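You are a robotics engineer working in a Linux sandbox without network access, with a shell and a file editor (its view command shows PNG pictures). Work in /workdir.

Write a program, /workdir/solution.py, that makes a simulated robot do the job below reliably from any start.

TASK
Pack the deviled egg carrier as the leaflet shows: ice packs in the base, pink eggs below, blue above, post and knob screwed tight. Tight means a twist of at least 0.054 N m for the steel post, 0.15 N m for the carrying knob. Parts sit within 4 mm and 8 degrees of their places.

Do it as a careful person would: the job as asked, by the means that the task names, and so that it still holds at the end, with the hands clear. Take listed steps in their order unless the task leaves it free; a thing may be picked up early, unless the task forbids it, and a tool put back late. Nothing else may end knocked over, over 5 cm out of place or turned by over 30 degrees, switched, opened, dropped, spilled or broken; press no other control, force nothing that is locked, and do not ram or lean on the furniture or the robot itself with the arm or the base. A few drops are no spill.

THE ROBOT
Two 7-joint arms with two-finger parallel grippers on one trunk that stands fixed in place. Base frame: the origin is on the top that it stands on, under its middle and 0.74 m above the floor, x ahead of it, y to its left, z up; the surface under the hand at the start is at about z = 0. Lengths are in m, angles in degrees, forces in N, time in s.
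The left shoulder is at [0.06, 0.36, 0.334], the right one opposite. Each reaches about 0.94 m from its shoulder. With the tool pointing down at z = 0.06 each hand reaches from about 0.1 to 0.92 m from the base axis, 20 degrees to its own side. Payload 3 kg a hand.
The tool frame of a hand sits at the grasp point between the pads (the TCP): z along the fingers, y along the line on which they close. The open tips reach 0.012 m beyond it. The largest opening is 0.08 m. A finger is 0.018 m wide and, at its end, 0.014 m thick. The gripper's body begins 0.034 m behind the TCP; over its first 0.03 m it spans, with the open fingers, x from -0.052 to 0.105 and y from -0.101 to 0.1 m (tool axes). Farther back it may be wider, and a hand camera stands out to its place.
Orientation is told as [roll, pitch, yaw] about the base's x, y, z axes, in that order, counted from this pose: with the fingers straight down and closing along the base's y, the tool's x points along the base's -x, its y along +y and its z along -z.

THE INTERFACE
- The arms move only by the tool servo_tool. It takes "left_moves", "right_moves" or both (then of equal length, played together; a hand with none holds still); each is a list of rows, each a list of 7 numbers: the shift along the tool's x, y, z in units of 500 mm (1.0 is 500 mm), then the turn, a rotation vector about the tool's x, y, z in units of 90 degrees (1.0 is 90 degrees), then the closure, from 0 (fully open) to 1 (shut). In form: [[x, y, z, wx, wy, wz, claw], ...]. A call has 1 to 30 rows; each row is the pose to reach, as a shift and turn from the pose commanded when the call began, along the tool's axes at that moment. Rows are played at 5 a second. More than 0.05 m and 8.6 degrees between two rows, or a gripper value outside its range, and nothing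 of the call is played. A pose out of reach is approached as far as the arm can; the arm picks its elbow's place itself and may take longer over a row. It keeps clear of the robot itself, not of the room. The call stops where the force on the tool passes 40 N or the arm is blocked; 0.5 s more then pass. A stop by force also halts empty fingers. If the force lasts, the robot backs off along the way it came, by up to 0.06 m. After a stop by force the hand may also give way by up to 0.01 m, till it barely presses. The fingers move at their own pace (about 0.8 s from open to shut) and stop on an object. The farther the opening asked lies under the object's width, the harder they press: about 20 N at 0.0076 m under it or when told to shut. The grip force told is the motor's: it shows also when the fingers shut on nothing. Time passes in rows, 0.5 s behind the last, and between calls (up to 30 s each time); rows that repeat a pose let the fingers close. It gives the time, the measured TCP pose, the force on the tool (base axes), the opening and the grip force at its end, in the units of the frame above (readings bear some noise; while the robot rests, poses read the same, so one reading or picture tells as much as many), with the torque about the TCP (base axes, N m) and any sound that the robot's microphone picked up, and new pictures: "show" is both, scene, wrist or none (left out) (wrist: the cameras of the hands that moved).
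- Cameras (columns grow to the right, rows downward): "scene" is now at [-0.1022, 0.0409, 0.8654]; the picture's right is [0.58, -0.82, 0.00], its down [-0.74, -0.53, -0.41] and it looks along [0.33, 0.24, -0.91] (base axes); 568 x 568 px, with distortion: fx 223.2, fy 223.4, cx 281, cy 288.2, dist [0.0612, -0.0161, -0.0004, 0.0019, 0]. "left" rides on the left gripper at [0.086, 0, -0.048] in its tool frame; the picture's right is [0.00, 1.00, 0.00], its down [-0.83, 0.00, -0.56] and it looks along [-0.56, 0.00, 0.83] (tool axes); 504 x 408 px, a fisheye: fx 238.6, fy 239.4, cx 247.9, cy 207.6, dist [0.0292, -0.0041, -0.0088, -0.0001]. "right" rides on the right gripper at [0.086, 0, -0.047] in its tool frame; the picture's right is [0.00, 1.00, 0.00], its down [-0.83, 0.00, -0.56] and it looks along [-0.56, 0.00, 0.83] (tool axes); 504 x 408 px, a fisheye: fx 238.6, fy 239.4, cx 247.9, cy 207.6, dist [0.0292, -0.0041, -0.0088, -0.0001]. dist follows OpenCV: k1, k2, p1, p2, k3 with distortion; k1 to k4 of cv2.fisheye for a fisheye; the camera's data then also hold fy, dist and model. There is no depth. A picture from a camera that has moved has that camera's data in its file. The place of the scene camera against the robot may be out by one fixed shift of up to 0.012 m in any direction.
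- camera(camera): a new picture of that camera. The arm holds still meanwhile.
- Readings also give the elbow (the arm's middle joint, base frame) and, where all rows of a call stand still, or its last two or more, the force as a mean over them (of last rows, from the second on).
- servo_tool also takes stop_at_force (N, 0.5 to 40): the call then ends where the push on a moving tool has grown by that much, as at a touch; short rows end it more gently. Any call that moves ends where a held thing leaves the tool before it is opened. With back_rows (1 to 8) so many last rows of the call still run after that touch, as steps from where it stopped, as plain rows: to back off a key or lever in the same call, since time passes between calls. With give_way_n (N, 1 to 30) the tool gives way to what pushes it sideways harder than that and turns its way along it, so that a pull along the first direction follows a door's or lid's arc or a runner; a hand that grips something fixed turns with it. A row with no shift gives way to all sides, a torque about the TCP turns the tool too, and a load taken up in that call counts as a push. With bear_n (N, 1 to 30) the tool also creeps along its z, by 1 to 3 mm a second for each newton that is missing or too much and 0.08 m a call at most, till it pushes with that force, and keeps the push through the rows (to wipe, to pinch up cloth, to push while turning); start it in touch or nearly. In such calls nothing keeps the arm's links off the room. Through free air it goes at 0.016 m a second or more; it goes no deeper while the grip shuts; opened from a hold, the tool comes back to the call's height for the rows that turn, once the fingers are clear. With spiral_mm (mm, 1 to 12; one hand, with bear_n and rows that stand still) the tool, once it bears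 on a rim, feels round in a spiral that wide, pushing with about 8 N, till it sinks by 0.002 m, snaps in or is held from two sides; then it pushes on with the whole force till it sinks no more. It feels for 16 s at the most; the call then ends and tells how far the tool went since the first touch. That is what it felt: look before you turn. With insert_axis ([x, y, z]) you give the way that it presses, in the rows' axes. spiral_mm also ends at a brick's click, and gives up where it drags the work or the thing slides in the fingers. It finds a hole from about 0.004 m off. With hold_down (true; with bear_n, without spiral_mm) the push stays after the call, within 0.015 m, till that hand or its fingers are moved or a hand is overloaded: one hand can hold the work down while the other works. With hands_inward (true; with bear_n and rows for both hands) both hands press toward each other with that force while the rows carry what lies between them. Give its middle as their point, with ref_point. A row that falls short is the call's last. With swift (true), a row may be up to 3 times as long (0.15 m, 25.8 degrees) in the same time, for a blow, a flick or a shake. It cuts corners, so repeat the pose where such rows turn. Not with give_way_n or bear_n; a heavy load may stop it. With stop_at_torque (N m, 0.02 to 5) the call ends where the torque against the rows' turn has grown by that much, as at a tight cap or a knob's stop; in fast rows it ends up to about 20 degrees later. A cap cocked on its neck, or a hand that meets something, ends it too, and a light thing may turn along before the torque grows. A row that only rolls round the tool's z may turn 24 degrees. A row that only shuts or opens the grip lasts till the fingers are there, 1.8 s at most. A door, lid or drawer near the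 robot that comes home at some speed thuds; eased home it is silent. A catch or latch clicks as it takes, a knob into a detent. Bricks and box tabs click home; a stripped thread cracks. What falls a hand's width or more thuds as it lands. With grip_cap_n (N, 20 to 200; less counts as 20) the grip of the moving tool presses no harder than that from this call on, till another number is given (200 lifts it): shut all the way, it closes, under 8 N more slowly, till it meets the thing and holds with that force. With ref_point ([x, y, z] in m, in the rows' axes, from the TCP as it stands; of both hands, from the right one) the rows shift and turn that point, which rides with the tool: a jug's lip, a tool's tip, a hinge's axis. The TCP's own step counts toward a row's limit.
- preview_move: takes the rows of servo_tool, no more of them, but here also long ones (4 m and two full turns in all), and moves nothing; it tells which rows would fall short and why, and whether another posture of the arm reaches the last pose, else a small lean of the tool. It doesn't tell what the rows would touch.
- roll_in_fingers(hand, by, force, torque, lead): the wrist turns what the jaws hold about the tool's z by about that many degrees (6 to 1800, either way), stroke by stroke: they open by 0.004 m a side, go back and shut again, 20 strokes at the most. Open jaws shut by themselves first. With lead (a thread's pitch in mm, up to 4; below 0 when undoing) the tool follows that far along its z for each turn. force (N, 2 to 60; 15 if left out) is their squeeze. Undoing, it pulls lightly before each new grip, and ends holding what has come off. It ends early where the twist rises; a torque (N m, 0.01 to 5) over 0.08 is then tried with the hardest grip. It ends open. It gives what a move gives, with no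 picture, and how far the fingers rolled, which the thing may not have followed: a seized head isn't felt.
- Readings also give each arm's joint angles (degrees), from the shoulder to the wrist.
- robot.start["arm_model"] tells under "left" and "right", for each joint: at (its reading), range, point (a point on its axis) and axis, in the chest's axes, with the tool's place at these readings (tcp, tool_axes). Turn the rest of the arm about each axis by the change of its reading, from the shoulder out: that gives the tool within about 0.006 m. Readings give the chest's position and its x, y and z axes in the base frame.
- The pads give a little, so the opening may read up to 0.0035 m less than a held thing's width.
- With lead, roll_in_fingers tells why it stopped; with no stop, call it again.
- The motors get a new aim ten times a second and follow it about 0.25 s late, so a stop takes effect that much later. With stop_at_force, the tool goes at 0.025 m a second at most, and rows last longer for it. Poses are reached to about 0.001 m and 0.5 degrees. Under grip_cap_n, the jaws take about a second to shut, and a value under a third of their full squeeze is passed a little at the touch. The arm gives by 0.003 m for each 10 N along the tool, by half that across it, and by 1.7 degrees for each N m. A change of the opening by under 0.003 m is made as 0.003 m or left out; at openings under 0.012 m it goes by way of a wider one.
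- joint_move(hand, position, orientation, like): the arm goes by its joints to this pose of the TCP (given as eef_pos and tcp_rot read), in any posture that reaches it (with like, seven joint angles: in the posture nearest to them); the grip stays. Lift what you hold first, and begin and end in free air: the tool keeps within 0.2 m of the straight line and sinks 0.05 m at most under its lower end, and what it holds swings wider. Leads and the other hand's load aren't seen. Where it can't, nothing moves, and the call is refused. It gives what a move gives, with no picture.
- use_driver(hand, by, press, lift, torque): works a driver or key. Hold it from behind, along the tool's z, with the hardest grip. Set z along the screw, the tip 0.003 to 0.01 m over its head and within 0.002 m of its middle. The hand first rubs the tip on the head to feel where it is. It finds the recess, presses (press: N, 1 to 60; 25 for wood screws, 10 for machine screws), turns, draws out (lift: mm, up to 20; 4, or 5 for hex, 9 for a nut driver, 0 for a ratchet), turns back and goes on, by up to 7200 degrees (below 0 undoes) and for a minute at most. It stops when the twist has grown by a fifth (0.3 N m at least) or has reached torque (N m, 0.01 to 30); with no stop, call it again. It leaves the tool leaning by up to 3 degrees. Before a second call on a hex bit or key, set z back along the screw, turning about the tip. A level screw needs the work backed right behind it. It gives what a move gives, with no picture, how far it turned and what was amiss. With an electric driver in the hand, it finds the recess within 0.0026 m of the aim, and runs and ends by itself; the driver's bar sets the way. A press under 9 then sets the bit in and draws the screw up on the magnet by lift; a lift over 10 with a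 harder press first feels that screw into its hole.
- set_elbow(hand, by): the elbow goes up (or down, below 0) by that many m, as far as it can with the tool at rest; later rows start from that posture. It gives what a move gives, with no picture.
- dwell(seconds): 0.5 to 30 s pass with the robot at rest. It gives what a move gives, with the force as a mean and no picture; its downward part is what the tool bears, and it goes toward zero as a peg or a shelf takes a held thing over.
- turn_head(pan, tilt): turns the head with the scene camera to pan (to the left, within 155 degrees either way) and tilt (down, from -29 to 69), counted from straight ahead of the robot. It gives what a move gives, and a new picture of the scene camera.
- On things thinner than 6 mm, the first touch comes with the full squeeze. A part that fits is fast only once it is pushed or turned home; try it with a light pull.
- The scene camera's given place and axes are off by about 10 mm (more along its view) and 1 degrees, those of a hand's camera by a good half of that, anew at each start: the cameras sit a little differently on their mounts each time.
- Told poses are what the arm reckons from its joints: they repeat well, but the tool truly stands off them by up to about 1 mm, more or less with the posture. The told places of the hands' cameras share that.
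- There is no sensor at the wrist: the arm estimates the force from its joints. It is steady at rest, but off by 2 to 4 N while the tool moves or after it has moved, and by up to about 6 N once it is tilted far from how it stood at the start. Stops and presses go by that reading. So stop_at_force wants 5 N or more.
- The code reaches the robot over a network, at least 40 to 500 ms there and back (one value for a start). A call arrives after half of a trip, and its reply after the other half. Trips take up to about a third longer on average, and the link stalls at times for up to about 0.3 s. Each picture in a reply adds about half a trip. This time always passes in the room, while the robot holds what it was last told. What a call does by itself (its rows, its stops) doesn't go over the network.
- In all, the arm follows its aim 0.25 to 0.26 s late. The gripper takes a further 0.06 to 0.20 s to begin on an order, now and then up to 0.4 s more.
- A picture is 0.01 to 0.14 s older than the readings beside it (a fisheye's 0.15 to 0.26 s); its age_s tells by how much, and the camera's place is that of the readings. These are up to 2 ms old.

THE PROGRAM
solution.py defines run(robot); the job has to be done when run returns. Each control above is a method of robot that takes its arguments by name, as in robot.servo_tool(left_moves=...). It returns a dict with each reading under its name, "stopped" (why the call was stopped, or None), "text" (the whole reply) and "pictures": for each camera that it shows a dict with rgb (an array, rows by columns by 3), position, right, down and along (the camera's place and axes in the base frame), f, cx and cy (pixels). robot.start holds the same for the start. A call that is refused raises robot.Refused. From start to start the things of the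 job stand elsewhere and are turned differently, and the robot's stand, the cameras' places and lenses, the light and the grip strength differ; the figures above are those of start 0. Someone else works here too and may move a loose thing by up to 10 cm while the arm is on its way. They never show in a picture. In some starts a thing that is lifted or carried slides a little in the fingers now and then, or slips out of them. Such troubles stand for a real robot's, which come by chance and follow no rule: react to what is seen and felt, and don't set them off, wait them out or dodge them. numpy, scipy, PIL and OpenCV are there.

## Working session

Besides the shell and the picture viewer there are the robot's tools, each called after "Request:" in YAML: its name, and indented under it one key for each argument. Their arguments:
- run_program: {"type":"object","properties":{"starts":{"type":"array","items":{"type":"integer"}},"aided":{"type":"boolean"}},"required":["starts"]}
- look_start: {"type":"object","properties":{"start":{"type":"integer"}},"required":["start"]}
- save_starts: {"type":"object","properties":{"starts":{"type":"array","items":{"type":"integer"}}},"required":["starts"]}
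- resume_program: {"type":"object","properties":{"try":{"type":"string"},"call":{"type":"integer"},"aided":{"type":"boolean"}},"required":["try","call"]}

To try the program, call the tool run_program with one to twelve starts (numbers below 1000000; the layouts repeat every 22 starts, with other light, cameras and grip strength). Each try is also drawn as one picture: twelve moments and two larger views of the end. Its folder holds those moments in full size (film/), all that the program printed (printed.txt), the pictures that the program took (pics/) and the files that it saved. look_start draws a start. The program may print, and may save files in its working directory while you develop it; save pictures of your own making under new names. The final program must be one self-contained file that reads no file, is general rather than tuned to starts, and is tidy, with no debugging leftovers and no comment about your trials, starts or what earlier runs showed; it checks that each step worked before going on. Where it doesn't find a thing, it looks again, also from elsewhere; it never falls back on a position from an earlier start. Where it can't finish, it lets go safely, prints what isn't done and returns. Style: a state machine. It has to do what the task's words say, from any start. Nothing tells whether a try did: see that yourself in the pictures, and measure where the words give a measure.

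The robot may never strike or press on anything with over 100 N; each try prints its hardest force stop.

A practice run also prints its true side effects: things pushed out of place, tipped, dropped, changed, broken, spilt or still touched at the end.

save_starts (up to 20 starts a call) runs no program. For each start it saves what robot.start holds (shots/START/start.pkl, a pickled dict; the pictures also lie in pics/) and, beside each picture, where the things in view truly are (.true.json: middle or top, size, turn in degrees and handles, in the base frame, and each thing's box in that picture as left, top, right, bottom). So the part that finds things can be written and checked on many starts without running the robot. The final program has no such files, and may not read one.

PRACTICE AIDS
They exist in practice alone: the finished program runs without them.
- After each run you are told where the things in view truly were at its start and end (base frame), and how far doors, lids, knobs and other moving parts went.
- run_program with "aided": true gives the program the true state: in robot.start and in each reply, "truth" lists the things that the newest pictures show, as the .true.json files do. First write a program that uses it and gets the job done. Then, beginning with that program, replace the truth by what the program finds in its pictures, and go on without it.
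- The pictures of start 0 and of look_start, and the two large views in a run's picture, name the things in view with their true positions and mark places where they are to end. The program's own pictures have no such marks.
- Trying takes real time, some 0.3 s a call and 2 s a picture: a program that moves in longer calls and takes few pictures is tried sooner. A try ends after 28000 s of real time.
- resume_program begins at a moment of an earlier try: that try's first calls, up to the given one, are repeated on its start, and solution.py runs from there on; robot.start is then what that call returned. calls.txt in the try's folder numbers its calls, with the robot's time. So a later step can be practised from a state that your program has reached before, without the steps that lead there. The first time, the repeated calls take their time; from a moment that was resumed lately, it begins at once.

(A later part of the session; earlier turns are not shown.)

```bash
cd /workdir && cat src/k_job.py src/j_work.py
```

```text
# ---------------------------------------------------------------------------------------------------------------------
# The state machine
# ---------------------------------------------------------------------------------------------------------------------

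TRIES = 7
MOVES = 24
THREAD_PITCH_MM = 1.25
SQUARE = 1.5
SKEWS = [pose(yaw=yaw) for yaw in (0, 7, -7, 14, -14)]


@dataclass(frozen=True)
class Thread:
    turns: int    # full turns after which it must have come home
    stop: float   # the twist in N m at which the running-in ends
    extra: float  # the further turn that makes it tight


THREADS = {POST: Thread(8, .1, 30), KNOB: Thread(12, .2, 60)}


class Packer(Worker):
    """Each state is a method that returns the next state. Trouble in any of them leads to a recovery."""

    def __init__(self, robot):
        super().__init__(robot)
        self.step = None
        self.tuned = False
        self.failures = self.moves = 0  # since the job last got on

    def run(self):
        state = self.get_bearings
        while state:
            try:
                state = state()
            except Trouble as trouble:
                self.say(f'trouble in {state.__name__}: {trouble}')
                state = self.after_trouble(state, trouble)

    def after_trouble(self, state, trouble):
        self.failures += 1
        if state in (self.take, self.drag, self.put):
            landing = self.plan.put if state == self.put else self.plan.take
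            self.planner.shunned.append((self.plan.hand, landing.tool))
        if state == self.give_up:
            return None
        if self.failures >= TRIES or not self.planner:
            return self.give_up
        return self.retry if isinstance(trouble, Setback) and self.tuned and self.failures % 2 else self.recover

    def say(self, words):
        print(f'{self.rig.state["time"]:5.0f} s  {words}')

    def got_on(self, words):
        self.say(words)
        self.failures = self.moves = 0
        self.planner.shunned.clear()

    def pack(self, thing, step):
        seat = nearest_seat(thing, step, self.table)
        skew = wrapped(yaw_of(thing.frame) - yaw_of(seat), 180) if len(self.table.stack) == UPPER_TRAY else 0
        thing.frame = seat @ pose(yaw=skew)
        self.table.loose.remove(thing)
        self.table.stack.append(thing)
        self.got_on(f'{step.name} is in place')

    # Finding ---------------------------------------------------------------------------------------------------------

    def get_bearings(self):
        """Finds the walls, before any arm moves."""
        rig = self.rig
        views = [rig.view_of(hand, rig.state['pictures'][hand]) for hand in HANDS]
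        for pan in (None, 35, 0, 65):
            if pan is not None:
                views.append(rig.view_of('scene', rig.call('turn_head', pan=pan, tilt=60)['pictures']['scene']))
            learn_wood(views)
            walls = find_walls(views)
            if walls is not None:
                break
        else:
            raise Trouble('the walls are not to be seen')
        self.table = Table(walls - .012)
        for hand in HANDS:
            self.parked[hand] = Space(hand, self.table.walls, []).free_postures(pose(*PARKING[hand]) @ DOWN, .01)[0]
        self.planner = Planner(self.table, self.parked)
        return self.survey

    def survey(self):
        """Looks over the table with both hand cameras, and again from other sides while a part is missing."""
        table, views = self.table, []
        for _ in range(2):
            views += self.look_round()
            if not self.tuned:
                self.tune(views)
            missing = take_stock(views, table)
            if not missing:
                break
            self.say('not found: ' + ', '.join(kind.name for kind in missing))
        if BASE in missing:
            raise Trouble('the base is not to be found')
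        return self.choose

    def tune(self, views):
        """Learns how the hand cameras sit: from the survey's views, then also from close ones of base and trays."""
        table = self.table
        calibrate(views, shared_details(views))
        learn_wood(views)
        walls = find_walls(views)
        table.walls = table.walls if walls is None else walls
        take_stock(views, table)
        if table.stack:
            things = [table.base, *table.lying(TRAY)]
            for hand in HANDS[::-1]:
                nearest = min(things, key=lambda thing: abs(np.hypot(*(thing.frame[:3, 3] - SHOULDER[hand])[:2]) - .45))
                views = views + self.circle(hand, nearest.frame, lean=0, distance=.22, count=3)
            calibrate(views, shared_details(views), things)
            self.tuned = True

    def choose(self):
        """Picks what is to be done next."""
        table, step = self.table, next_step(self.table)
        self.moves += 1
        if self.moves > MOVES:
            return self.give_up
        if table.stack[-1].kind in THREADS and not table.stack[-1].home:
            return self.screw
        if not step:
            return self.finish
        for thing in table.lying(step.kind):
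            if sits(thing, step, table, strict=self.failures < 2):
                self.pack(thing, step)
                return self.choose
        if step.kind is COVER and not table.stack[UPPER_TRAY].home:
            return self.square_up
        self.plan, self.step = next_move(self.planner, {hand: self.rig.joints(hand) for hand in HANDS})
        if self.plan is None:
            raise Trouble(f'no way is found to bring the {step.name} to its place')
        if self.step and step.kind is TRAY and any(thing.kind is PACK and not thing.home for thing in table.stack):
            return self.press
        return self.take if self.plan.grip.width else self.drag

    # Moving a thing --------------------------------------------------------------------------------------------------

    def take(self):
        """Looks at the thing from close by, then grips and lifts it."""
        rig, table, plan = self.rig, self.table, self.plan
        hand, thing, handling = plan.hand, plan.thing, HANDLING[plan.thing.kind]
        self.reach(hand, plan.take.hover, plan.grip.width + handling.play)
        seen = min(table.lying(BLOCK), key=lambda block: apart(block.frame, thing.frame)) if thing.kind is POST else thing
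        change = self.look_for(seen, [rig.look(hand)], FLAT if tilt_of(seen.frame) < 1 else FREE / 4)
        if seen is not thing:
            table.note(thing, change @ thing.frame)
        tool = change @ plan.take.tool
        if apart(tool, plan.take.tool) > .006 or turn_between(tool, plan.take.tool) > 12:
            return self.choose
        self.approach(hand, tool)
        self.grip(hand, thing, plan.grip.width)
        self.taken_at = tool
        self.lift(self.step.rise if self.step and astray(thing, table) else handling.rise)
        return self.put

    def put(self):
        """Carries the thing to its goal, aims by one picture of both, lowers it and lets go."""
        rig, table, plan, step = self.rig, self.table, self.plan, self.step
        hand, thing, space = plan.hand, plan.thing, self.loaded_space()
        self.travel(hand, self.viewpoint(space), space)
        self.check_hold()
        view, planned = rig.look(hand), np.linalg.inv(plan.grip.tool)
        in_tool, aim = self.in_hand(view), plan.put.tool @ planned
        if step:
            aim = self.look_for_guide(view) @ aim
        self.travel(hand, plan.put.raised, space)
        tool = aim @ np.linalg.inv(planned if in_tool is None else in_tool)
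        if not step:
            self.lower(tool, plan.goal.rise, .006)
        elif step.kind is PACK:
            self.slot_in(tool, aim, step.rise, step.slack)
        else:
            self.lower(tool, step.rise, step.slack)
            self.settle(tool, aim)
        table.note(thing, aim)
        self.let_go(hand, plan.grip.width + HANDLING[thing.kind].release)
        if step:
            return self.check
        table.note(thing, level(aim, 0.))
        self.look_for(thing, [rig.look(hand)])
        self.say(f'{thing.kind.name} is set down elsewhere')
        return self.choose

    def drag(self):
        """Slides an ice pack along under shut fingers that bear on its top."""
        rig, plan = self.rig, self.plan
        hand, pack = plan.hand, plan.thing
        self.reach(hand, plan.take.hover, 0.)
        tool = self.look_for(pack, [rig.look(hand)]) @ plan.take.tool
        rig.glide(hand, tool @ pose(z=-.03))
        self.feel_to(hand, tool @ pose(z=.015))
        start = rig.tool(hand)
        end = shifted(start, (plan.put.tool - plan.take.tool)[:3, 3])
        rig.slide(hand, [start] * 3 + [end] * 2, step=.003, bear_n=TOUCH, insert_axis=(-start[2, :3]).tolist())
        self.table.note(pack, shifted(pack.frame, (rig.tool(hand) - tool)[:3, 3]))
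        self.let_go(hand, 0.)
        self.look_for(pack, [rig.look(hand)])
        self.say('ice pack is slid along')
        return self.choose

    def settle(self, tool, frame):
        """Brings a lowered part to rest on its seat before it is let go."""
        hand, kind = self.plan.hand, self.step.kind
        if len(self.table.stack) == LOWER_TRAY:
            self.work_in(hand, TRAY, frame, tool[2, 3])
        elif kind is COVER and self.rig.tool(hand)[2, 3] - tool[2, 3] > SEATED:
            if not self.work_in(hand, COVER, frame, tool[2, 3] + .002):
                raise Trouble('the cover stays on the rim of the base')
        elif kind is KNOB:
            self.turn(hand, 90, bear_n=5)

    def viewpoint(self, space):
        """The posture from which the hand's camera sees the goal: over it, or drawn back if the load would hide it."""
        plan = self.plan
        if self.step and plan.thing.kind in (TRAY, COVER):
            over = tool_at(plan.hand, plan.put.raised)
            for back, up in itertools.product((.11, .08, .05), (.02, .06)):
                tool = shifted(over, pose(yaw=yaw_of(over))[:3, :3] @ (-back, 0, up))
                joints = nearest_posture(plan.hand, tool, plan.put.raised)
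                if joints is not None and space.gap(joints) > .01:
                    return joints
        return plan.put.raised

    def look_for_guide(self, view):
        """How the part that the held thing goes on has moved. A view past a broad load only half counts."""
        guide = self.table.stack[self.step.guide]
        was = guide.frame
        if self.step.kind is COVER and sighted(guide, [view], self.table) is None:
            return SAME
        self.look_for(guide, [view])
        if self.step.kind in (TRAY, COVER) and apart(was, guide.frame) < .004 and turn_between(was, guide.frame) < 2.5:
            self.table.note(guide, between(was, guide.frame, [.5])[0])
        return guide.frame @ np.linalg.inv(was)

    def check(self):
        """Looks whether the thing that was let go sits in its place: a broad or doubtful one from further sides too."""
        table, step, thing, hand = self.table, self.step, self.plan.thing, self.plan.hand
        if thing.kind in (POST, COVER, KNOB):
            self.pack(thing, step)
            return self.choose
        views = [self.rig.look(hand)]
        if thing.kind is TRAY or not (self.look_at_seat(views) and sits(thing, step, table, strict=True)):
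            if not self.look_at_seat(views + self.circle(hand, table.base.frame, *(5, .22) * (thing.kind in EGGS))):
                raise Trouble(f'the {step.name} is not seen in its place')
        if not sits(thing, step, table, strict=self.failures < 2):
            raise Setback(f'the {step.name} does not sit right')
        return self.choose

    def look_at_seat(self, views):
        """Takes note of how the thing that was let go lies on the carrier. Tells if it is seen."""
        table, step, thing = self.table, self.step, self.plan.thing
        thing.frame = nearest_seat(thing, step, table)
        thing.frame = self.look_for(table.stack[step.guide], views) @ thing.frame
        seen = sighted(thing, views, table, FREE / 4, turns=SKEWS if thing.kind is TRAY else [SAME])
        if seen is not None:
            thing.frame = seen
        return seen is not None

    # Work on the carrier ---------------------------------------------------------------------------------------------

    def press(self):
        """Feels with shut fingers whether an ice pack is down between its brackets, and works it in."""
        pack = next(thing for thing in self.table.stack if thing.kind is PACK and not thing.home)
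        hand, landing = self.planner.upright_over(pack, ON_PACK, 0.)
        self.reach(hand, landing.hover, 0.)
        tool = self.look_for(self.table.base, [self.rig.look(hand)]) @ landing.tool
        self.rig.glide(hand, tool @ pose(z=-.025))
        self.feel_to(hand, tool @ pose(z=.002))
        down = self.rig.tool(hand)[2, 3] - tool[2, 3] < SEATED / 2
        pack.home = down or self.work_in(hand, PACK, pack.frame, tool[2, 3])
        self.let_go(hand, 0.)
        if not pack.home:
            raise Setback('an ice pack stays caught on an edge')
        return self.choose

    def square_up(self):
        """Looks how the upper tray lies over the base, and turns it square so that the cover goes over both."""
        table, tray, grip = self.table, self.table.stack[UPPER_TRAY], HANDLING[TRAY].grips[0]
        opening = grip.width + HANDLING[TRAY].release
        hand, landing = self.planner.upright_over(tray, grip.tool[2, 3] + .004, opening)
        views = self.circle(hand, table.base.frame)
        change = self.look_for(table.base, views, turns=SKEWS[:3])
        seen = sighted(tray, views, table, turns=SKEWS)
        if seen is None:
            raise Trouble('the upper tray is not seen')
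        table.note(tray, pose(*tray.frame[:3, 3], yaw_of(seen)), alone=True)
        skew = wrapped(yaw_of(seen) - yaw_of(table.base.frame), 180)
        tray.home = abs(skew) < SQUARE * (1 + self.moves / 6)
        if not tray.home:
            self.reach(hand, landing.hover, opening)
            self.approach(hand, change @ landing.tool)
            self.grip(hand, tray, grip.width)
            self.turn(hand, skew)
            self.let_go(hand, opening)
            table.note(tray, tray.frame @ pose(yaw=-skew), alone=True)
        return self.choose

    def screw(self):
        """Runs the post or the knob in till it stops at once when tried again, then turns it tight."""
        rig, table, thing = self.rig, self.table, self.table.stack[-1]
        thread, handling = THREADS[thing.kind], HANDLING[thing.kind]
        grip = handling.grips[0]
        opening = grip.width + handling.play
        hand, landing = self.planner.upright_over(thing, grip.tool[2, 3] + .004, opening)
        self.reach(hand, landing.hover, opening)
        guide = table.stack[STEPS[len(table.stack) - 2].guide]
        tool = self.look_for(guide, [rig.look(hand)]) @ landing.tool
        self.approach(hand, tool)
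< truncated lines 317-388 >
... share of the way across an arm's strip of the table, turn, lean and distance of the camera.
SURVEY = ((.2, 1, 0, 32, .4), (.42, 1, -70, 15, .36), (.36, .5, -150, 15, .4),
          (.2, 0, -60, 30, .38), (.42, 0, 70, 15, .36), (.5, .5, 0, 0, .36))
# Changes to a view that is out of reach, the least first: x, y, turn, lean, distance.
VIEW_CHANGES = np.array(sorted(itertools.product((0, .05, .1), (0, -.05, -.1), (0, 25, -25, 50, -50), (0, -12, 12), (0, .05)),
                               key=lambda change: np.abs(change) @ (20, 20, 1 / 25, 1 / 12, 20)))
EGG_SQUEEZES = (.003, .003, .003, .004, .005)
SEATED = .0018
IN_HAND = np.array([.003, .0015, .003, .005, .06, .04])
TIPS = [pose(pitch=pitch) for pitch in (0, 4, -4)]
ROUND_ABOUT = [radius * np.array([np.cos(turn), np.sin(turn), 0]) for radius, phase in ((.0011, 0), (.0022, 30))
               for turn in np.radians(np.array([0, 180, 60, 240, 120, 300]) + phase)]


@dataclass(frozen=True)
class Sway:
    """How a part that has caught on an edge is moved about till it drops."""
    sizes: tuple   # along its length, across it, and turned
    cycles: tuple  # how often each of these goes to and fro in one round
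    force: float


SWAYS = {PACK: Sway((.0022, .0012, 0), (1, 4, 0), 7), TRAY: Sway((.002, .002, 1.5), (3, 4, 2), 3),
         COVER: Sway((.0004, .0004, 2.5), (4, 5, 1), 3)}


class Worker:
    """The skills that the steps of the job are made of."""

    def __init__(self, robot):
        self.rig = Rig(robot)
        self.table = self.planner = None
        self.parked = {}
        self.plan = self.taken_at = None  # the move at hand, and where its thing was gripped while that is held
        self.rounds = 0

    # Going about -----------------------------------------------------------------------------------------------------

    def free_space(self, hand, blanket=False):
        """The room for an empty hand. Under a blanket, all of the table counts as taken."""
        walls = self.table.walls
        boxes = [box(pose(.45, .3), .35, 1.2, .14), box(pose(walls[0] - .1, .3), .1, 1.2, .14, slope=STAND_SLOPE)]
        return Space(hand, walls, self.table.boxes() + (boxes if blanket or not self.table.stack else []),
                     self.rig.joints(OTHER[hand]), self.rig.opening(hand))

    def loaded_space(self):
        plan = self.plan
        return self.planner.loaded_space(plan.hand, plan.thing, np.linalg.inv(plan.grip.tool), plan.grip.width)

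    def travel(self, hand, joints, space):
        if np.abs(self.rig.joints(hand) - joints).max() < 2:
            return
        way = space.route(self.rig.joints(hand), joints, tries=500)
        if way is None:
            raise Setback(f'the {hand} arm finds no free way')
        for stop in way:
            self.rig.swing(hand, stop)

    def park(self, hand):
        if np.abs(self.rig.joints(hand) - self.parked[hand]).max() > 8:
            self.travel(hand, self.parked[hand], self.free_space(hand))

    def reach(self, hand, joints, opening):
        self.park(OTHER[hand])
        if abs(self.rig.opening(hand) - opening) > .002:
            self.rig.set_opening(hand, opening)
        self.travel(hand, joints, self.free_space(hand))

    # Looking ---------------------------------------------------------------------------------------------------------

    def view_from(self, space, target, heading, lean, distance, changes=VIEW_CHANGES):
        """A view of a point from about that side, in a list; or none if the arm does not get there."""
        rig, hand = self.rig, space.hand
        for dx, dy, more_turn, more_lean, farther in changes:
            tool = rig.aim(hand, target + (dx, dy, 0), heading + more_turn, lean + more_lean, distance + farther)
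            options = space.free_postures(tool, .01) if space.tool_gap(tool[None])[0] > .01 else []
            options = [joints for joints in options if strain(joints) < 1.6]
            if options:
                with contextlib.suppress(Setback):
                    self.travel(hand, min(options, key=lambda each: strain(each) + np.abs(each - rig.joints(hand)).max() / 200), space)
                    return [rig.look(hand)]
        return []

    def look_round(self):
        """Views of the whole table from above. Each round takes them from other sides."""
        views, (shift, swerve) = [], ((0, 0), (-.05, 60), (.05, -60))[self.rounds % 3]
        self.rounds += 1
        for hand, near, far, side in (('left', .2, self.table.walls[1] - .22, 1), ('right', .1, -.24, -1)):
            self.park(OTHER[hand])
            space = self.free_space(hand, blanket=True)
            for x, share, turn, lean, distance in SURVEY:
                target = np.array([x + shift, near + share * (far - near), 0])
                heading = np.degrees(np.arctan2(*(target - SHOULDER[hand])[1::-1])) + side * turn + swerve
                views += self.view_from(space, target, heading, lean, distance)
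        return views

    def circle(self, hand, frame, lean=-18, distance=.3, count=2):
        """Close views of a box-like thing from beyond its corners, opposite ones first."""
        self.park(OTHER[hand])
        if self.rig.opening(hand) < .06:
            self.rig.set_opening(hand, .07)
        space, views = self.free_space(hand), []
        facing = yaw_of(self.rig.tool(hand) @ DOWN)
        heading = facing + wrapped(yaw_of(frame) + 45 - facing, 90)
        changes = VIEW_CHANGES[~VIEW_CHANGES[:, :2].any(1)] * (1, 1, .4, .6, 1)
        for turn in (0, 180, 90, 270):
            if len(views) < count:
                views += self.view_from(space, frame[:3, 3] + (0, 0, .03), heading + turn, lean, distance, changes)
        return views

    def look_for(self, thing, views, doubt=FLAT, turns=(SAME,)):
        """Takes note of where some views show a thing, and gives the change from where it was thought to be."""
        frame = sighted(thing, views, self.table, doubt, turns=turns)
        if frame is None:
            raise Trouble(f'the {thing.kind.name} is not where it was')
        return self.table.note(thing, frame)

    def in_hand(self, view):
        """The held thing's pose in the tool's frame, or None if a view does not show it there.

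        The grip tells that pose better than the camera does, least of all a height, so only a clear slip counts.
        """
        plan, tool, kind = self.plan, self.rig.tool(self.plan.hand), self.plan.thing.kind
        gripped = tool @ np.linalg.inv(plan.grip.tool)
        self.table.note(plan.thing, gripped)
        pivot = pose(*plan.grip.tool[:3, 3], yaw_of(plan.grip.tool @ pose(yaw=90)) - 90)
        doubt = IN_HAND * (1, 1, 1, 1, 1, 1 if kind.turns else .001)
        turns = TIPS if kind in (TRAY, COVER) else [SAME]
        held = sighted(plan.thing, [view], self.table, doubt, pivot, turns)
        if held is not None and abs((np.linalg.inv(gripped @ pivot) @ held @ pivot)[2, 3]) < .005:
            held = sighted(plan.thing, [view], self.table, doubt * (1, 1, .1, 1, 1, 1), pivot, turns)
        if held is None:
            return None
        slipped = np.linalg.norm(((held - gripped) @ pivot)[:3, 3]) > .003 or turn_between(held, gripped) > 3.2
        return np.linalg.inv(tool) @ (held if slipped and kind is not POST else gripped)

    # Handling --------------------------------------------------------------------------------------------------------

    def feel_to(self, hand, tool):
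        """Moves the tool to a pose or till it touches something, and gives how far it stayed from that pose.

        The arm's own friction can pass for a touch, so a stop only counts once a further try gets no nearer.
        """
        left = np.linalg.norm((self.rig.tool(hand) - tool)[:3, 3])
        for attempt in range(4):
            near = between(tool, self.rig.tool(hand), [min(1., .006 / max(left, 1e-6))])[0]
            stopped = self.rig.slide(hand, [near, tool], step=(.015, .0021), stop_at_force=TOUCH)
            left, before = np.linalg.norm((self.rig.tool(hand) - tool)[:3, 3]), left
            if not stopped or left < .002 or (attempt and left > before - .001):
                break
        return left

    def approach(self, hand, tool):
        self.rig.glide(hand, tool @ pose(z=-.035))
        if self.feel_to(hand, tool) > .004:
            raise (Trouble if self.rig.state['stopped'] else Setback)('the fingers did not get down to the grip')

    def grip(self, hand, thing, width):
        """Closes the fingers: firmly on a hard thing, and on an egg only till they press lightly."""
        if thing.kind in EGGS:
            held = any(self.pinch(hand, width - squeeze) for squeeze in EGG_SQUEEZES)
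        else:
            self.rig.set_opening(hand, 0.)
            held = abs(self.rig.opening(hand) - width) < .004
        if not held:
            raise Trouble(f'the fingers did not close on the {thing.kind.name}')

    def pinch(self, hand, opening):
        """Closes the fingers in one go from free air and lets them come to rest. Tells if they press on something."""
        rig = self.rig
        if rig.opening(hand) < opening + .008:
            rig.set_opening(hand, opening + .013)
        rig.set_opening(hand, opening)
        readings = [rig.opening(hand)]
        while len(readings) < 3 or (np.ptp(readings[-3:]) > .0005 and len(readings) < 9):
            rig.call('dwell', seconds=.5)
            readings.append(rig.opening(hand))
        rig.asked[hand] = min(opening, rig.opening(hand) + .0005)
        return rig.opening(hand) < opening + .0008 and rig.pinching(hand)

    def check_hold(self):
        rig, plan = self.rig, self.plan
        if plan.thing.kind in EGGS:
            held = rig.pinching(plan.hand) or self.in_hand(rig.look(plan.hand)) is not None
        else:
            held = abs(rig.opening(plan.hand) - plan.grip.width) < .004
        if not held:
            self.taken_at = None
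            raise Trouble(f'the {plan.thing.kind.name} has slipped out of the fingers')

    def lift(self, height):
        top = shifted(self.rig.tool(self.plan.hand), (0, 0, height))
        for _ in range(2):
            stopped = self.rig.slide(self.plan.hand, [top], step=.01)
            self.check_hold()
            if not stopped:
                return
        raise Trouble(f'the lift was stopped: {stopped}')

    def lower(self, tool, rise, slack):
        """Lowers the held thing till the tool is at a pose.

        A close-fitting thing that catches is tried round about, and then as if it had tipped in the fingers.
        """
        rig, hand, thing = self.rig, self.plan.hand, self.plan.thing
        fitted = thing.kind not in (*EGGS, PACK)
        for tip in TIPS if fitted else [SAME]:
            here = rig.tool(hand)
            rig.slide(hand, [shifted(here, (0, 0, max(tool[2, 3] + rise - here[2, 3], 0))), shifted(tool @ tip, (0, 0, rise))])
            for offset in [np.zeros(3)] + ROUND_ABOUT * fitted:
                if offset.any():
                    above = shifted(rig.tool(hand), (0, 0, .004))
                    rig.slide(hand, [above, shifted(tool @ tip, offset + (0, 0, above[2, 3] - tool[2, 3]))])
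                self.feel_to(hand, shifted(tool @ tip, offset - (0, 0, .003 * fitted)))
                if rig.tool(hand)[2, 3] - tool[2, 3] < slack:
                    return
                self.check_hold()
        raise Trouble(f'the {thing.kind.name} does not go down into its place')

    def slot_in(self, tool, frame, rise, slack):
        """Lowers an ice pack to a pose between its tight brackets, which then settle its place.

        Its long end goes down first and is pushed against its bracket; then the pack is levelled and its lower edge
        pushed against the inner brackets. The light base gives way to what is too much.
        """
        length = frame[:3, 0] * -np.sign(self.plan.grip.tool[0, 3])
        inward = np.append(frame[:2, 2], 0) / np.hypot(*frame[:2, 2])
        end = frame[:3, 3] + PACK.tiers[0][0] * length
        dip = np.eye(4)
        dip[:3, :3] = Rotation.from_rotvec(np.cross((0, 0, 1), length) * np.radians(4)).as_matrix()
        dipped = shifted(dip @ shifted(tool, -end), end + (0, 0, .0012))
        self.lower(shifted(dipped, -.003 * length), rise, slack)
        way = [shifted(dipped, .0035 * length), shifted(tool, .0028 * length + (0, 0, .0008)),
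               shifted(tool, .0028 * length + .0038 * inward + (0, 0, .0008))]
        self.rig.slide(self.plan.hand, [stop for stop in way for _ in range(3)], step=.002, stop_at_force=2 * TOUCH)

    def work_in(self, hand, kind, frame, height):
        """Bears down on a part at a pose and sways it ever more, till it drops. Tells if the tool came down to a height."""
        rig, middle, sway = self.rig, self.rig.tool(hand), SWAYS[kind]
        phases = np.linspace(0, 2 * np.pi, 28)[1:, None] * sway.cycles
        for scale in (1, 2, 3.2):
            middle[2, 3] = rig.tool(hand)[2, 3]
            pivot = pose(*middle[:3, 3], yaw_of(frame))
            way = [pivot @ pose(x, y, 0, yaw) @ np.linalg.inv(pivot) @ middle
                   for x, y, yaw in scale * np.sin(phases) * sway.sizes]
            rig.slide(hand, way + [middle] * 2, bear_n=sway.force, insert_axis=(-middle[2, :3]).tolist())
            if rig.tool(hand)[2, 3] - height < SEATED:
                return True
        return False

    def turn(self, hand, degrees, **options):
        """Turns what the fingers hold clockwise about the tool's axis."""
        self.rig.slide(hand, [self.rig.tool(hand) @ pose(yaw=degrees)], **options)

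    def let_go(self, hand, opening):
        self.rig.set_opening(hand, opening)
        self.taken_at = None
        tool = self.rig.tool(hand)
        self.rig.slide(hand, [tool @ pose(z=-.03)], step=.01)
        self.rig.glide(hand, tool @ pose(z=-HOVER))

    def put_back(self):
        """Sets the held thing down where it was taken."""
        rig, plan, tool = self.rig, self.plan, self.taken_at
        hand, handling = plan.hand, HANDLING[plan.thing.kind]
        self.check_hold()
        for landing in (plan.put, plan.take):
            here, clear = rig.tool(hand), tool_at(hand, landing.raised)
            if apart(here, clear) < .02 and here[2, 3] < clear[2, 3] - .005:
                rig.slide(hand, [shifted(here, (0, 0, clear[2, 3] - here[2, 3]))], step=.01)
        self.travel(hand, plan.take.raised, self.loaded_space())
        self.lower(tool, handling.rise, .008)
        self.table.note(plan.thing, tool @ np.linalg.inv(plan.grip.tool))
        self.let_go(hand, plan.grip.width + handling.release)

    def draw_back(self):
        """Opens and raises a hand that is down among the things."""
        rig = self.rig
        for hand in HANDS:
            if self.free_space(hand).tool_gap(rig.tool(hand)[None])[0] < TRAVEL_MARGIN:
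                rig.set_opening(hand, rig.opening(hand) + .01)
                rig.slide(hand, [rig.tool(hand) @ pose(z=-.04)], stop_at_force=2 * TOUCH)
```

```bash
cd /workdir && sed -n 310,380p src/k_job.py; sed -n 1,10p src/j_work.py; cat src/f_rig.py
```

```text
        grip = handling.grips[0]
        opening = grip.width + handling.play
        hand, landing = self.planner.upright_over(thing, grip.tool[2, 3] + .004, opening)
        self.reach(hand, landing.hover, opening)
        guide = table.stack[STEPS[len(table.stack) - 2].guide]
        tool = self.look_for(guide, [rig.look(hand)]) @ landing.tool
        self.approach(hand, tool)
        rig.set_opening(hand, 0.)
        if abs(rig.opening(hand) - grip.width) > .004:
            table.stack.remove(thing)
            raise Trouble(f'the {thing.kind.name} does not stand on its thread')
        turned = 0.
        while turned < 360 * thread.turns:
            reply = rig.call('roll_in_fingers', hand=hand, by=720, force=15, torque=thread.stop, lead=THREAD_PITCH_MM)
            turned += max(reply['fingers rolled'], 90)
            tool[:3, 3] = rig.tool(hand)[:3, 3]
            rig.set_opening(hand, opening)
            rig.swing(hand, nearest_posture(hand, tool, landing.hover, 180))
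            if reply['stopped'] and reply['fingers rolled'] < 30:
                break
        else:
            raise Trouble(f'the {thing.kind.name} does not come home')
        self.grip(hand, thing, grip.width)
        self.turn(hand, thread.extra, bear_n=8)
        self.let_go(hand, opening)
        thing.home = True
        self.got_on(f'{thing.kind.name} is tight')
        self.look_for(guide, [rig.look(hand)], turns=SKEWS)
        return self.choose

    # Ending ----------------------------------------------------------------------------------------------------------

    def finish(self):
        """Looks whether the knob has come down on the cover, and takes the hands away."""
        table, knob = self.table, self.table.stack[-1]
        views = self.circle(min(HANDS, key=lambda hand: self.rig.tool(hand)[2, 3]), table.base.frame)
        self.look_for(table.base, views, turns=SKEWS)
        seen = sighted(knob, views, table, FREE / 4)
        if seen is None or seen[2, 3] > knob.frame[2, 3] + TOLERANCE:
            knob.home = False
            raise Setback('the knob is not seen down on the cover')
        for hand in HANDS:
            self.park(hand)
        self.say('the carrier is packed')

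    def retry(self):
        """Puts back what is held and draws the hands clear."""
        if self.taken_at is not None:
            self.put_back()
        self.draw_back()
        return self.choose

    def recover(self):
        """The same, but then looks at the table afresh."""
        self.retry()
        for tray in self.table.stack[UPPER_TRAY:UPPER_TRAY + 1]:
            tray.home = False
        return self.survey

    def give_up(self):
        stack = self.table.stack if self.table else []
        undone = [f'tightening the {thing.kind.name}' for thing in stack if thing.kind in THREADS and not thing.home]
        self.say('not done: ' + ', '.join(undone + [step.name for step in STEPS[max(len(stack) - 1, 0):]]))
        if self.planner:
            self.retry()
            for hand in HANDS:
                self.park(hand)


def run(robot):
    Packer(robot).run()


# ---------------------------------------------------------------------------------------------------------------------
# Going about, looking and handling
# ---------------------------------------------------------------------------------------------------------------------

PARKING = {'left': (.42, .33, .6), 'right': (.42, -.5, .6)}
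# The survey's views: x, share of the way across an arm's strip of the table, turn, lean and distance of the camera.
SURVEY = ((.2, 1, 0, 32, .4), (.42, 1, -70, 15, .36), (.36, .5, -150, 15, .4),
          (.2, 0, -60, 30, .38), (.42, 0, 70, 15, .36), (.5, .5, 0, 0, .36))


# ---------------------------------------------------------------------------------------------------------------------
# The robot's controls
# ---------------------------------------------------------------------------------------------------------------------

FULL_OPENING = .08
TOUCH = 7.
LIGHT_GRIP = .35
LEFT_THE_TOOL = 'left the tool'


class Trouble(Exception):
    """A step did not go as planned."""


class Setback(Trouble):
    """Trouble that leaves no doubt about where the things are."""


class Rig:
    """The robot's controls in terms of poses, and its latest readings."""

    def __init__(self, robot):
        self.robot, self.state = robot, dict(robot.start)
        self.cameras = {name: Camera() for name in HANDS + ('scene',)}
        self.asked = {hand: self.opening(hand) for hand in HANDS}
        self.mounts = {}
        for hand in HANDS:
            picture, frame = robot.start['pictures'][hand], np.eye(4)
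            frame[:3] = np.array([picture[key] for key in ('right', 'down', 'along', 'position')]).T
            self.mounts[hand] = np.linalg.inv(self.tool(hand)) @ frame

    def call(self, name, **arguments):
        try:
            reply = getattr(self.robot, name)(**arguments)
        except self.robot.Refused as refusal:
            raise Setback(f'{name} was refused: {refusal}') from refusal
        self.state.update(reply)
        return reply

    def tool(self, hand):
        roll, pitch, yaw = self.state[hand + '_tcp_rot']
        return pose(*self.state[hand + '_eef_pos'], yaw, pitch, roll) @ DOWN

    def joints(self, hand):
        return np.array(self.state[hand + '_joint angles'], float)

    def opening(self, hand):
        return float(self.state[hand + '_gripper_width'])

    def grip_force(self, hand):
        return float(self.state[hand + '_grip_force'])

    def pinching(self, hand):
        """Whether the fingers press on something. A light grip shows only in some of the readings."""
        for _ in range(6):
            if self.grip_force(hand) >= LIGHT_GRIP:
                return self.opening(hand) > .005
            self.call('dwell', seconds=.5)
        return False

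    def move(self, hand, name, arguments):
        """Makes a move, and takes it up again if a light grip was mistaken for a lost one. Tells why it was stopped."""
        for _ in range(5):
            stopped = self.call(name, **arguments())['stopped']
            if not (stopped and LEFT_THE_TOOL in stopped and self.pinching(hand)):
                break
        return stopped

    def view_of(self, name, picture):
        parts = [TRUNK_BALLS]
        for hand in HANDS:
            if hand == name:
                parts += [arm_balls(hand, link_frames(hand, self.joints(hand)), (0, 1, 2, 3)),
                          placed_balls(self.tool(hand), finger_balls(self.opening(hand))) - (0, 0, 0, .005)]
            else:
                parts.append(whole_arm(hand, self.joints(hand)))
        return View(picture, self.cameras[name], np.vstack(parts) + (0, 0, 0, .008))

    def look(self, name):
        return self.view_of(name, self.call('camera', camera=name)['pictures'][name])

    def aim(self, hand, target, heading, lean, distance):
        """The tool pose at which the hand's camera looks at a point."""
        tool = pose(yaw=heading) @ DOWN @ pose(pitch=lean)
        return shifted(tool, target - (tool @ self.mounts[hand] @ (0, 0, distance, 1))[:3])

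    def swing(self, hand, goal, splits=3):
        """Goes straight in joint space, in pieces so short that the arm has no cause to seek a way of its own."""
        start = self.joints(hand)
        track = tool_at(hand, np.linspace(start, goal, 13))[:, :3, 3]
        bow = np.linalg.norm(track - np.linspace(track[0], track[-1], 13), axis=1).max()
        if not splits or (bow < .12 and track[:, 2].min() > track[[0, -1], 2].min() - .03):
            tool = tool_at(hand, goal) @ DOWN
            angles = Rotation.from_matrix(tool[:3, :3]).as_euler('xyz', True)
            try:
                stopped = self.move(hand, 'joint_move', lambda: dict(
                    hand=hand, position=tool[:3, 3].tolist(), orientation=angles.tolist(), like=goal.tolist()))
            except Setback:
                if not splits:
                    raise
            else:
                if stopped:
                    raise Trouble(f'the {hand} arm was stopped on its way: {stopped}')
                return
        self.swing(hand, (start + goal) / 2, splits - 1)
        self.swing(hand, goal, splits - 1)

    def glide(self, hand, tool):
        """Goes a short way through free air, if it can in the posture that the arm has."""
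        joints = nearest_posture(hand, tool, self.joints(hand), 45)
        if joints is not None:
            with contextlib.suppress(Setback):
                return self.swing(hand, joints, splits=0)
        self.slide(hand, [tool], stop_at_force=2 * TOUCH)

    def rows(self, hand, goals, step):
        start = last = self.tool(hand)
        rows = []
        for goal, length in zip(goals, np.broadcast_to(step, len(goals))):
            count = int(max(np.linalg.norm((goal - last)[:3, 3]) / length, turn_between(last, goal) / 7)) + 1
            for move in np.linalg.inv(start) @ between(last, goal, np.arange(1, count + 1) / count):
                turn = Rotation.from_matrix(move[:3, :3]).as_rotvec()
                rows.append([*(move[:3, 3] / .5).tolist(), *(turn * 2 / np.pi).tolist(),
                             1 - self.asked[hand] / FULL_OPENING])
            last = goal
        return rows

    def slide(self, hand, goals, step=.015, **options):
        """Moves the tool straight from pose to pose, in rows of some length. Tells why it was stopped, if it was."""
        return self.move(hand, 'servo_tool', lambda: {hand + '_moves': self.rows(hand, goals, step), **options})

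    def set_opening(self, hand, opening, **options):
        self.asked[hand] = float(np.clip(opening, 0, FULL_OPENING))
        self.call('servo_tool', **{hand + '_moves': self.rows(hand, [self.tool(hand)], 1.)}, **options)
```

```bash
cd /workdir && cat src/h_plan.py
```

```text
# ---------------------------------------------------------------------------------------------------------------------
# Planning: which hand takes a thing how, and by way of which spot
# ---------------------------------------------------------------------------------------------------------------------

HOVER = .075
FINGER_TIP = .012
AWKWARD = 4.5
SMALL_PARTS = (PACK, TRAY, PINK, BLUE, KNOB)


@dataclass(frozen=True, eq=False)
class Grip:
    tool: np.ndarray  # the tool's pose in the thing's frame
    width: float
    cost: float


@dataclass(frozen=True, eq=False)
class Handling:
    grips: list
    play: float            # how much wider than the thing the fingers open to take it
    release: float         # how much wider they open to let it go
    rise: float = .04      # the straight lift that takes it clear


def grips(height, yaws, leans, width, along=0., cost=0.):
    return [Grip(pose(along, 0, height, yaw) @ DOWN @ pose(pitch=lean), width, cost + (lean / 40) ** 2 + (lean < 0) / 2)
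            for yaw in yaws for lean in leans]


def egg_grips(yaw):
    width = np.hypot(.0537 * np.sin(np.radians(yaw)), .041 * np.cos(np.radians(yaw)))
    cost = (abs(wrapped(yaw, 90)) / 20) ** 1.5 + .7 * abs(np.sin(np.radians(yaw)))
    return [grip for height, extra in ((.02, 0), (.023, .6))
            for grip in grips(height, [yaw], (0, 15, 30, 45, 55, -15), width, cost=cost + extra)]


def pack_grips(along, roll):
    """Grips beside the middle, where a finger clears the base's boss. A rolled hand keeps off a leaflet's stand."""
    rolled = pose(z=.017, roll=roll) @ pose(z=-.017)
    return [Grip(rolled @ grip.tool, grip.width, grip.cost + (roll / 12) ** 2)
            for grip in grips(.022, (0, 180), (0, 15, -15), .0293, along)]


ALL_ROUND = range(0, 360, 15)
# The hubs of trays and cover are eight-sided: held by two flats, they cannot creep round in the fingers.
CORNERS = np.arange(0, 360, 45)
FLATS = CORNERS + 22.5
EGG_HANDLING = Handling([grip for yaw in ALL_ROUND for grip in egg_grips(yaw)], .013, .007)
HANDLING = {
    BASE: Handling(grips(.025, (80, 90, 100, 260, 270, 280), (0, 10, 20, -10), .024), .012, .011, .045),
    PACK: Handling([grip for along in (-.026, .026) for roll in (0, 10, -10, 14, -14) for grip in pack_grips(along, roll)],
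                   .012, .005),
    TRAY: Handling(grips(.04, FLATS, (0, 12, 24, -12), .02) + grips(.04, CORNERS, (0, 12, 24), .0215, cost=2), .02, .012),
    PINK: EGG_HANDLING,
    BLUE: EGG_HANDLING,
    POST: Handling(grips(.099, ALL_ROUND, (0, 15, 30, 45, -15), .0113), .022, .018, .05),
    COVER: Handling(grips(.1065, FLATS, (0,), .0313) + grips(.1085, FLATS, (12, -12), .0313, cost=1)
                    + grips(.1065, CORNERS, (0,), .0338, cost=4), .02, .016),
    KNOB: Handling(grips(.025, ALL_ROUND, (0, 12, 24, -12), .0367), .018, .014),
}
# Shut fingers on an ice pack's top, best side by side along it; and the ways in which they may slide it.
ON_PACK = PACK.tiers[0][2] + FINGER_TIP
FINGERTIPS = Handling([grip for yaw in ALL_ROUND[::2]
                       for grip in grips(ON_PACK, [yaw], (0, 20, 35), 0., cost=np.cos(np.radians(yaw)) ** 2)], 0., 0.)
DRAGS = [(pose(yaw=yaw) @ (length, 0, 0, 0))[:3] for length in (.015, .03, .05) for yaw in ALL_ROUND[::2]]


@dataclass(frozen=True, eq=False)
class Goal:
    frames: list           # poses, all as good, at which a thing may be let go
    rise: float = .04      # from how far above it is lowered
    inside: tuple = ()     # things into which the fingers reach
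    square: tuple = ()     # the tool's axes that have to be square to the thing's upright


@dataclass(frozen=True, eq=False)
class Landing:
    """A tool pose at a thing, with the postures before and after: drawn back empty, and raised with the load."""
    tool: np.ndarray
    hover: np.ndarray
    raised: np.ndarray
    cost: float


@dataclass(frozen=True, eq=False)
class Plan:
    hand: str
    thing: Thing
    grip: Grip
    goal: Goal
    take: Landing
    put: Landing
    cost: float


def load_balls(kind, in_tool):
    """Small balls spread through a held thing, in the tool's frame."""
    points = []
    for half_x, half_y, top, corner in kind.tiers:
        steps = [np.linspace(-half, half, 2 * int(half / .03) + 3) for half in (half_x - .003, half_y - .003)]
        grid = np.array(list(itertools.product(*steps, np.linspace(.004, top - .003, int(top / .04) + 2))))
        points.append(grid[plan_distance(grid, np.array([0, 0, 0, half_x, half_y, corner]))[0] < 0])
    points = carried(in_tool, np.vstack(points))
    return np.column_stack([points, np.full(len(points), .0035)])


def like_turns(kind):
    """Turns that leave a kind of thing as it was."""
    return [SAME, HALF_TURN] if kind.turns else [pose(yaw=yaw) for yaw in ALL_ROUND[::2]]


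def carrier_box(frame, grown=0.):
    """The room that the carrier takes while it is packed."""
    return box(frame, .079 + grown, .071 + grown, .105, .004 + grown)


def unease(hand, places):
    """How far places on the table lie outside the ring in which an arm works well with the tool upright."""
    reach = np.linalg.norm(np.asarray(places)[..., :2] - SHOULDER[hand][:2], axis=-1)
    return (.36 - reach).clip(0) + (reach - .68).clip(0)


def landings(space, tool, rise, estimate):
    """A few unlike ways for the arm to land at a tool pose."""
    found, options = [], space.free_postures(tool)
    least = strain(postures(space.hand, tool)).min()
    for _ in range(8):
        if not len(options) or len(found) > 2:
            break
        joints, unlike = options[0], 10
        ends = [nearest_posture(space.hand, end, joints, 45) for end in (tool @ pose(z=-HOVER), shifted(tool, (0, 0, rise)))]
        if all(end is not None for end in ends):
            gap = space.arm_gap(link_frames(space.hand, [joints, *ends])).min()
            if gap > 0:
                found.append(Landing(tool, *ends, estimate + strain([joints, *ends]).max() - least + max(0., 1 - gap / .02)))
                unlike = 60
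        options = options[np.abs(options - joints).max(1) > unlike]
    return found


@dataclass(eq=False)
class Take:
    """One way to take a thing up. The arm's postures are only worked out once they are wanted."""
    space: Space
    grip: Grip
    tool: np.ndarray
    rise: float
    estimate: float

    @cached_property
    def landings(self):
        return landings(self.space, self.tool, self.rise, self.estimate)


def first_of(plans):
    return next((plan for plan in plans if plan), None)


def easiest(takes):
    """The way to take a thing that costs least once the arm's postures are worked out, and that cost."""
    best = None, np.inf
    for take in takes:
        if take.estimate < best[1] - .2:
            best = min([best] + [(take, landing.cost) for landing in take.landings], key=lambda each: each[1])
    return best


class Planner:
    def __init__(self, table, parked):
        self.table, self.parked = table, parked
        self.shunned = []  # hands and tool poses at which something went wrong

    def space(self, hand, without=(), extra=(), **options):
        return Space(hand, self.table.walls, [*self.table.boxes(without), *extra], self.parked[OTHER[hand]], **options)

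    def loaded_space(self, hand, thing, in_tool, opening):
        return self.space(hand, self.riders(thing), opening=opening, load=load_balls(thing.kind, in_tool),
                          load_up=in_tool[:3, 2])

    def riders(self, thing):
        return self.table.stack if thing in self.table.stack else [thing]

    def estimates(self, space, tools, openings, rise):
        """For tool poses, a lower bound of the cost of landing there: infinite where hand or reach forbid it."""
        tracks = np.stack([tools @ pose(z=-back) for back in (0, .02, .045, HOVER)]
                          + [shifted(tools, (0, 0, rise * share)) for share in (.4, 1)], 1)
        shapes = np.array([hand_shape(opening) for opening in openings])[:, None]
        costs = np.full(len(tools), np.inf)
        for i in np.flatnonzero(space.tool_gap(tracks[:, :1], shapes)[:, 0] > 0):
            options = postures(space.hand, tools[i])
            if len(options) and (gap := space.tool_gap(tracks[i], shapes[i]).min()) > 0:
                setbacks = sum(hand == space.hand and apart(tool, tools[i]) < .02 and turn_between(tool, tools[i]) < 25
                               for hand, tool in self.shunned)
                to_trunk = ball_gap(placed_balls(tracks[i], shapes[i]), TRUNK_BALLS).min()
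                costs[i] = (strain(options).min() + 2 * max(0., 1 - gap / .007) ** 2
                            + 20 * max(0., 1 - to_trunk / .03) ** 2 + 2 * setbacks ** 2)
        return costs

    def takes(self, thing, extra=(), without=(), handling=None):
        """The ways to take a thing up, the likeliest first."""
        handling, found = handling or HANDLING[thing.kind], []
        tools = np.array([thing.frame @ grip.tool for grip in handling.grips])
        openings = [grip.width + handling.play for grip in handling.grips]
        for hand in HANDS:
            space = self.space(hand, [*self.riders(thing), *without], extra)
            costs = self.estimates(space, tools, openings, handling.rise)
            found += [Take(space, grip, tool, handling.rise, cost + grip.cost)
                      for cost, grip, tool in zip(costs, handling.grips, tools) if cost < np.inf]
        return sorted(found, key=lambda take: take.estimate)

    def direct(self, thing, goal, takes, joints=None, limit=np.inf):
        """The cheapest plan to bring a thing to a goal in one grip. Given the arms' joints, the routes are checked.

        The search works out a take, then a tool pose at the goal, then the routes, always where the cost is least.
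        """
        spaces = {hand: self.space(hand, [*self.riders(thing), *goal.inside]) for hand in HANDS}
        order, routes = itertools.count(), 0
        queue = [(take.estimate, next(order), take) for take in takes
                 if all(abs(take.grip.tool[2, axis]) < .01 for axis in goal.square)]
        while queue and queue[0][0] < limit and routes < 6 and next(order) < 2500:
            item = heapq.heappop(queue)[2]
            if isinstance(item, Plan):
                if joints is None or self.has_routes(item, joints[item.hand]):
                    return item
                routes += 1
            elif isinstance(item, Take):
                tools = np.array(goal.frames) @ item.grip.tool
                openings = [item.grip.width + HANDLING[thing.kind].release] * len(tools)
                costs = self.estimates(spaces[item.space.hand], tools, openings, goal.rise) if item.landings else ()
                for cost, tool in sorted(zip(costs, tools), key=lambda each: each[0])[:4]:
                    heapq.heappush(queue, (item.landings[0].cost + cost, next(order), (item, tool, cost)))
            else:
                take, tool, cost = item
                for up, down in itertools.product(take.landings, landings(spaces[take.space.hand], tool, goal.rise, cost)):
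                    change = np.abs(up.raised - down.raised)
                    if change[:6].max() < 130:
                        plan = Plan(take.space.hand, thing, take.grip, goal, up, down, up.cost + down.cost + change.max() / 300)
                        heapq.heappush(queue, (plan.cost, next(order), plan))
        return None

    def has_routes(self, plan, joints):
        empty = self.space(plan.hand, opening=plan.grip.width + HANDLING[plan.thing.kind].play)
        loaded = self.loaded_space(plan.hand, plan.thing, np.linalg.inv(plan.grip.tool), plan.grip.width)
        return bool(loaded.route(plan.take.raised, plan.put.raised) and empty.route(joints, plan.take.hover))

    def free_spots(self, thing, hands, kept_free):
        """Poses on the bare table where a thing has room, within easy reach of some hands; the best first."""
        boxes = np.array(ROBOT_FEET + self.table.boxes([thing]) + list(kept_free))
        places = table_grid(np.arange(.1, self.table.walls[0] - .12, .015), np.arange(-.3, self.table.walls[1] - .08, .015))
        places, spots = places.reshape(-1, 3), []
        for yaw in (0, 45, 90, 135) if thing.kind.turns else (0,):
            underside = load_balls(thing.kind, pose(yaw=yaw))
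            underside = underside[underside[:, 2] == underside[:, 2].min()]
            gaps = box_gap(np.pad(places, ((0, 0), (0, 1)))[:, None] + underside, boxes)
            costs = 15 * sum(unease(hand, places) for hand in hands) - 25 * gaps + np.linalg.norm(places - thing.frame[:3, 3], axis=1)
            costs[gaps < .01] = np.inf
            for _ in range(6):
                best = np.argmin(costs)
                if costs[best] < np.inf:
                    spots.append((costs[best], pose(*places[best], yaw)))
                    costs[np.linalg.norm(places - places[best], axis=1) < .05] = np.inf
        return [frame for _, frame in sorted(spots, key=lambda spot: spot[0])]

    def by_way_of_spot(self, thing, goal, takes, joints, kept_free, limit=np.inf):
        """The plan that sets a thing down on a spot from which it gets to its goal well, or None."""
        take = easiest(takes)[0]
        if not take or thing.kind in (BASE, POST):
            return None
        hands = {take.space.hand, min(HANDS, key=lambda hand: unease(hand, goal.frames[0][:3, 3]))}
        best, lying, found = None, thing.frame, 0
        for spot in self.free_spots(thing, hands, kept_free)[:16]:
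            first = self.direct(thing, Goal([spot @ turn for turn in like_turns(thing.kind)]), takes, joints, limit - 1)
            if first:
                thing.frame = spot
                second = self.direct(thing, goal, self.takes(thing), limit=limit - first.cost)
                thing.frame = lying
                if second:
                    best, limit, found = first, first.cost + second.cost, found + 1
            if found > 1:
                break
        return best

    def setting_aside(self, thing, place, joints, kept_free=()):
        """The plan that takes a thing to a spot from which it can later be brought to the carrier's place, or None."""
        above = Goal([shifted(place, (0, 0, .11))])
        return self.by_way_of_spot(thing, above, self.takes(thing), joints, [carrier_box(place, .05), *kept_free])

    def unblocking(self, thing, joints, limit):
        """The plan that sets aside a small part which keeps the hands from taking a thing more cheaply, or None."""
        small = [other for other in self.table.loose if other.kind in SMALL_PARTS and other is not thing]
        take, cost = easiest(self.takes(thing, without=small))
        if cost >= limit:
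            return None
        lane = box(level(take.tool @ pose(z=-.1)), .17, .13, .1)
        opening = take.grip.width + HANDLING[thing.kind].play
        for blocker in small:
            space = self.space(take.space.hand, [thing] + [other for other in small if other is not blocker])
            estimate = self.estimates(space, take.tool[None], [opening], take.rise)[0]
            if estimate == np.inf or not landings(space, take.tool, take.rise, estimate):
                plan = self.setting_aside(blocker, self.table.base.frame, joints, [lane])
                if plan:
                    return plan
        return None

    def roomier(self, pack):
        """Poses to which an ice pack can slide, and at which the fingers get round it; the best first."""
        lying, found = pack.frame, []
        shape, boxes = load_balls(PACK, SAME), np.array(ROBOT_FEET + self.table.boxes([pack]))
        for by in DRAGS:
            gaps = box_gap(placed_balls(between(lying, shifted(lying, by), (0, .3, .6, 1)), shape), boxes)
            if gaps.min() > min(gaps[0], .004) - .0005:
                pack.frame = shifted(lying, by)
                found.append((easiest(self.takes(pack))[1] + 30 * np.linalg.norm(by), pack.frame))
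        pack.frame = lying
        return [frame for cost, frame in sorted(found, key=lambda each: each[0])[:4] if cost < np.inf]

    def dragging(self, pack, places, joints, inside=()):
        """The plan that slides an ice pack under the fingertips to the first of some poses that it can, or None."""
        tips = self.takes(pack, without=inside, handling=FINGERTIPS)
        return first_of(self.direct(pack, Goal([place], inside=inside), tips, joints) for place in places)

    def upright_over(self, thing, height, opening):
        """The hand and the landing that set the tool upright at some height in a packed part, with room to turn it."""
        yaws = FLATS if thing.kind is TRAY else ALL_ROUND
        tools, found = np.array([thing.frame @ pose(z=height, yaw=yaw) @ DOWN for yaw in yaws]), []
        for hand in HANDS:
            space = self.space(hand, [thing, self.table.base])
            for tool, cost in zip(tools, self.estimates(space, tools, [opening] * len(tools), HOVER)):
                for landing in landings(space, tool, HOVER, cost) if cost < np.inf else ():
                    off_middle = abs(landing.hover[6] - (JOINT_LOW[6] + JOINT_HIGH[6]) / 2)
                    found.append((landing.cost + off_middle / 60 + 30 * unease(hand, tool[:3, 3]), hand, landing))
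        if not found:
            raise Trouble(f'no hand gets at the {thing.kind.name} from above')
        return min(found, key=lambda each: each[0])[1:]

    def toward(self, things, goal, joints):
        """The next move that brings one of some like things to a goal or nearer to it, or None."""
        takes = {thing: self.takes(thing) for thing in things}
        at_hand = sorted((thing for thing in things if takes[thing]), key=lambda thing: takes[thing][0].estimate)
        best, kept_free = None, [carrier_box(self.table.base.frame, .03)]
        for thing in at_hand:
            best = self.direct(thing, goal, takes[thing], joints, best.cost - .5 if best else np.inf) or best
        for thing in at_hand if not best or best.cost > AWKWARD else ():
            first = self.by_way_of_spot(thing, goal, takes[thing], joints, kept_free, best.cost if best else np.inf)
            if first:
                best = first
                break
        for thing in things if not best or best.take.cost > AWKWARD else ():
            first = self.unblocking(thing, joints, best.take.cost - 1.5 if best else np.inf)
            if first:
                return first
        return best
```

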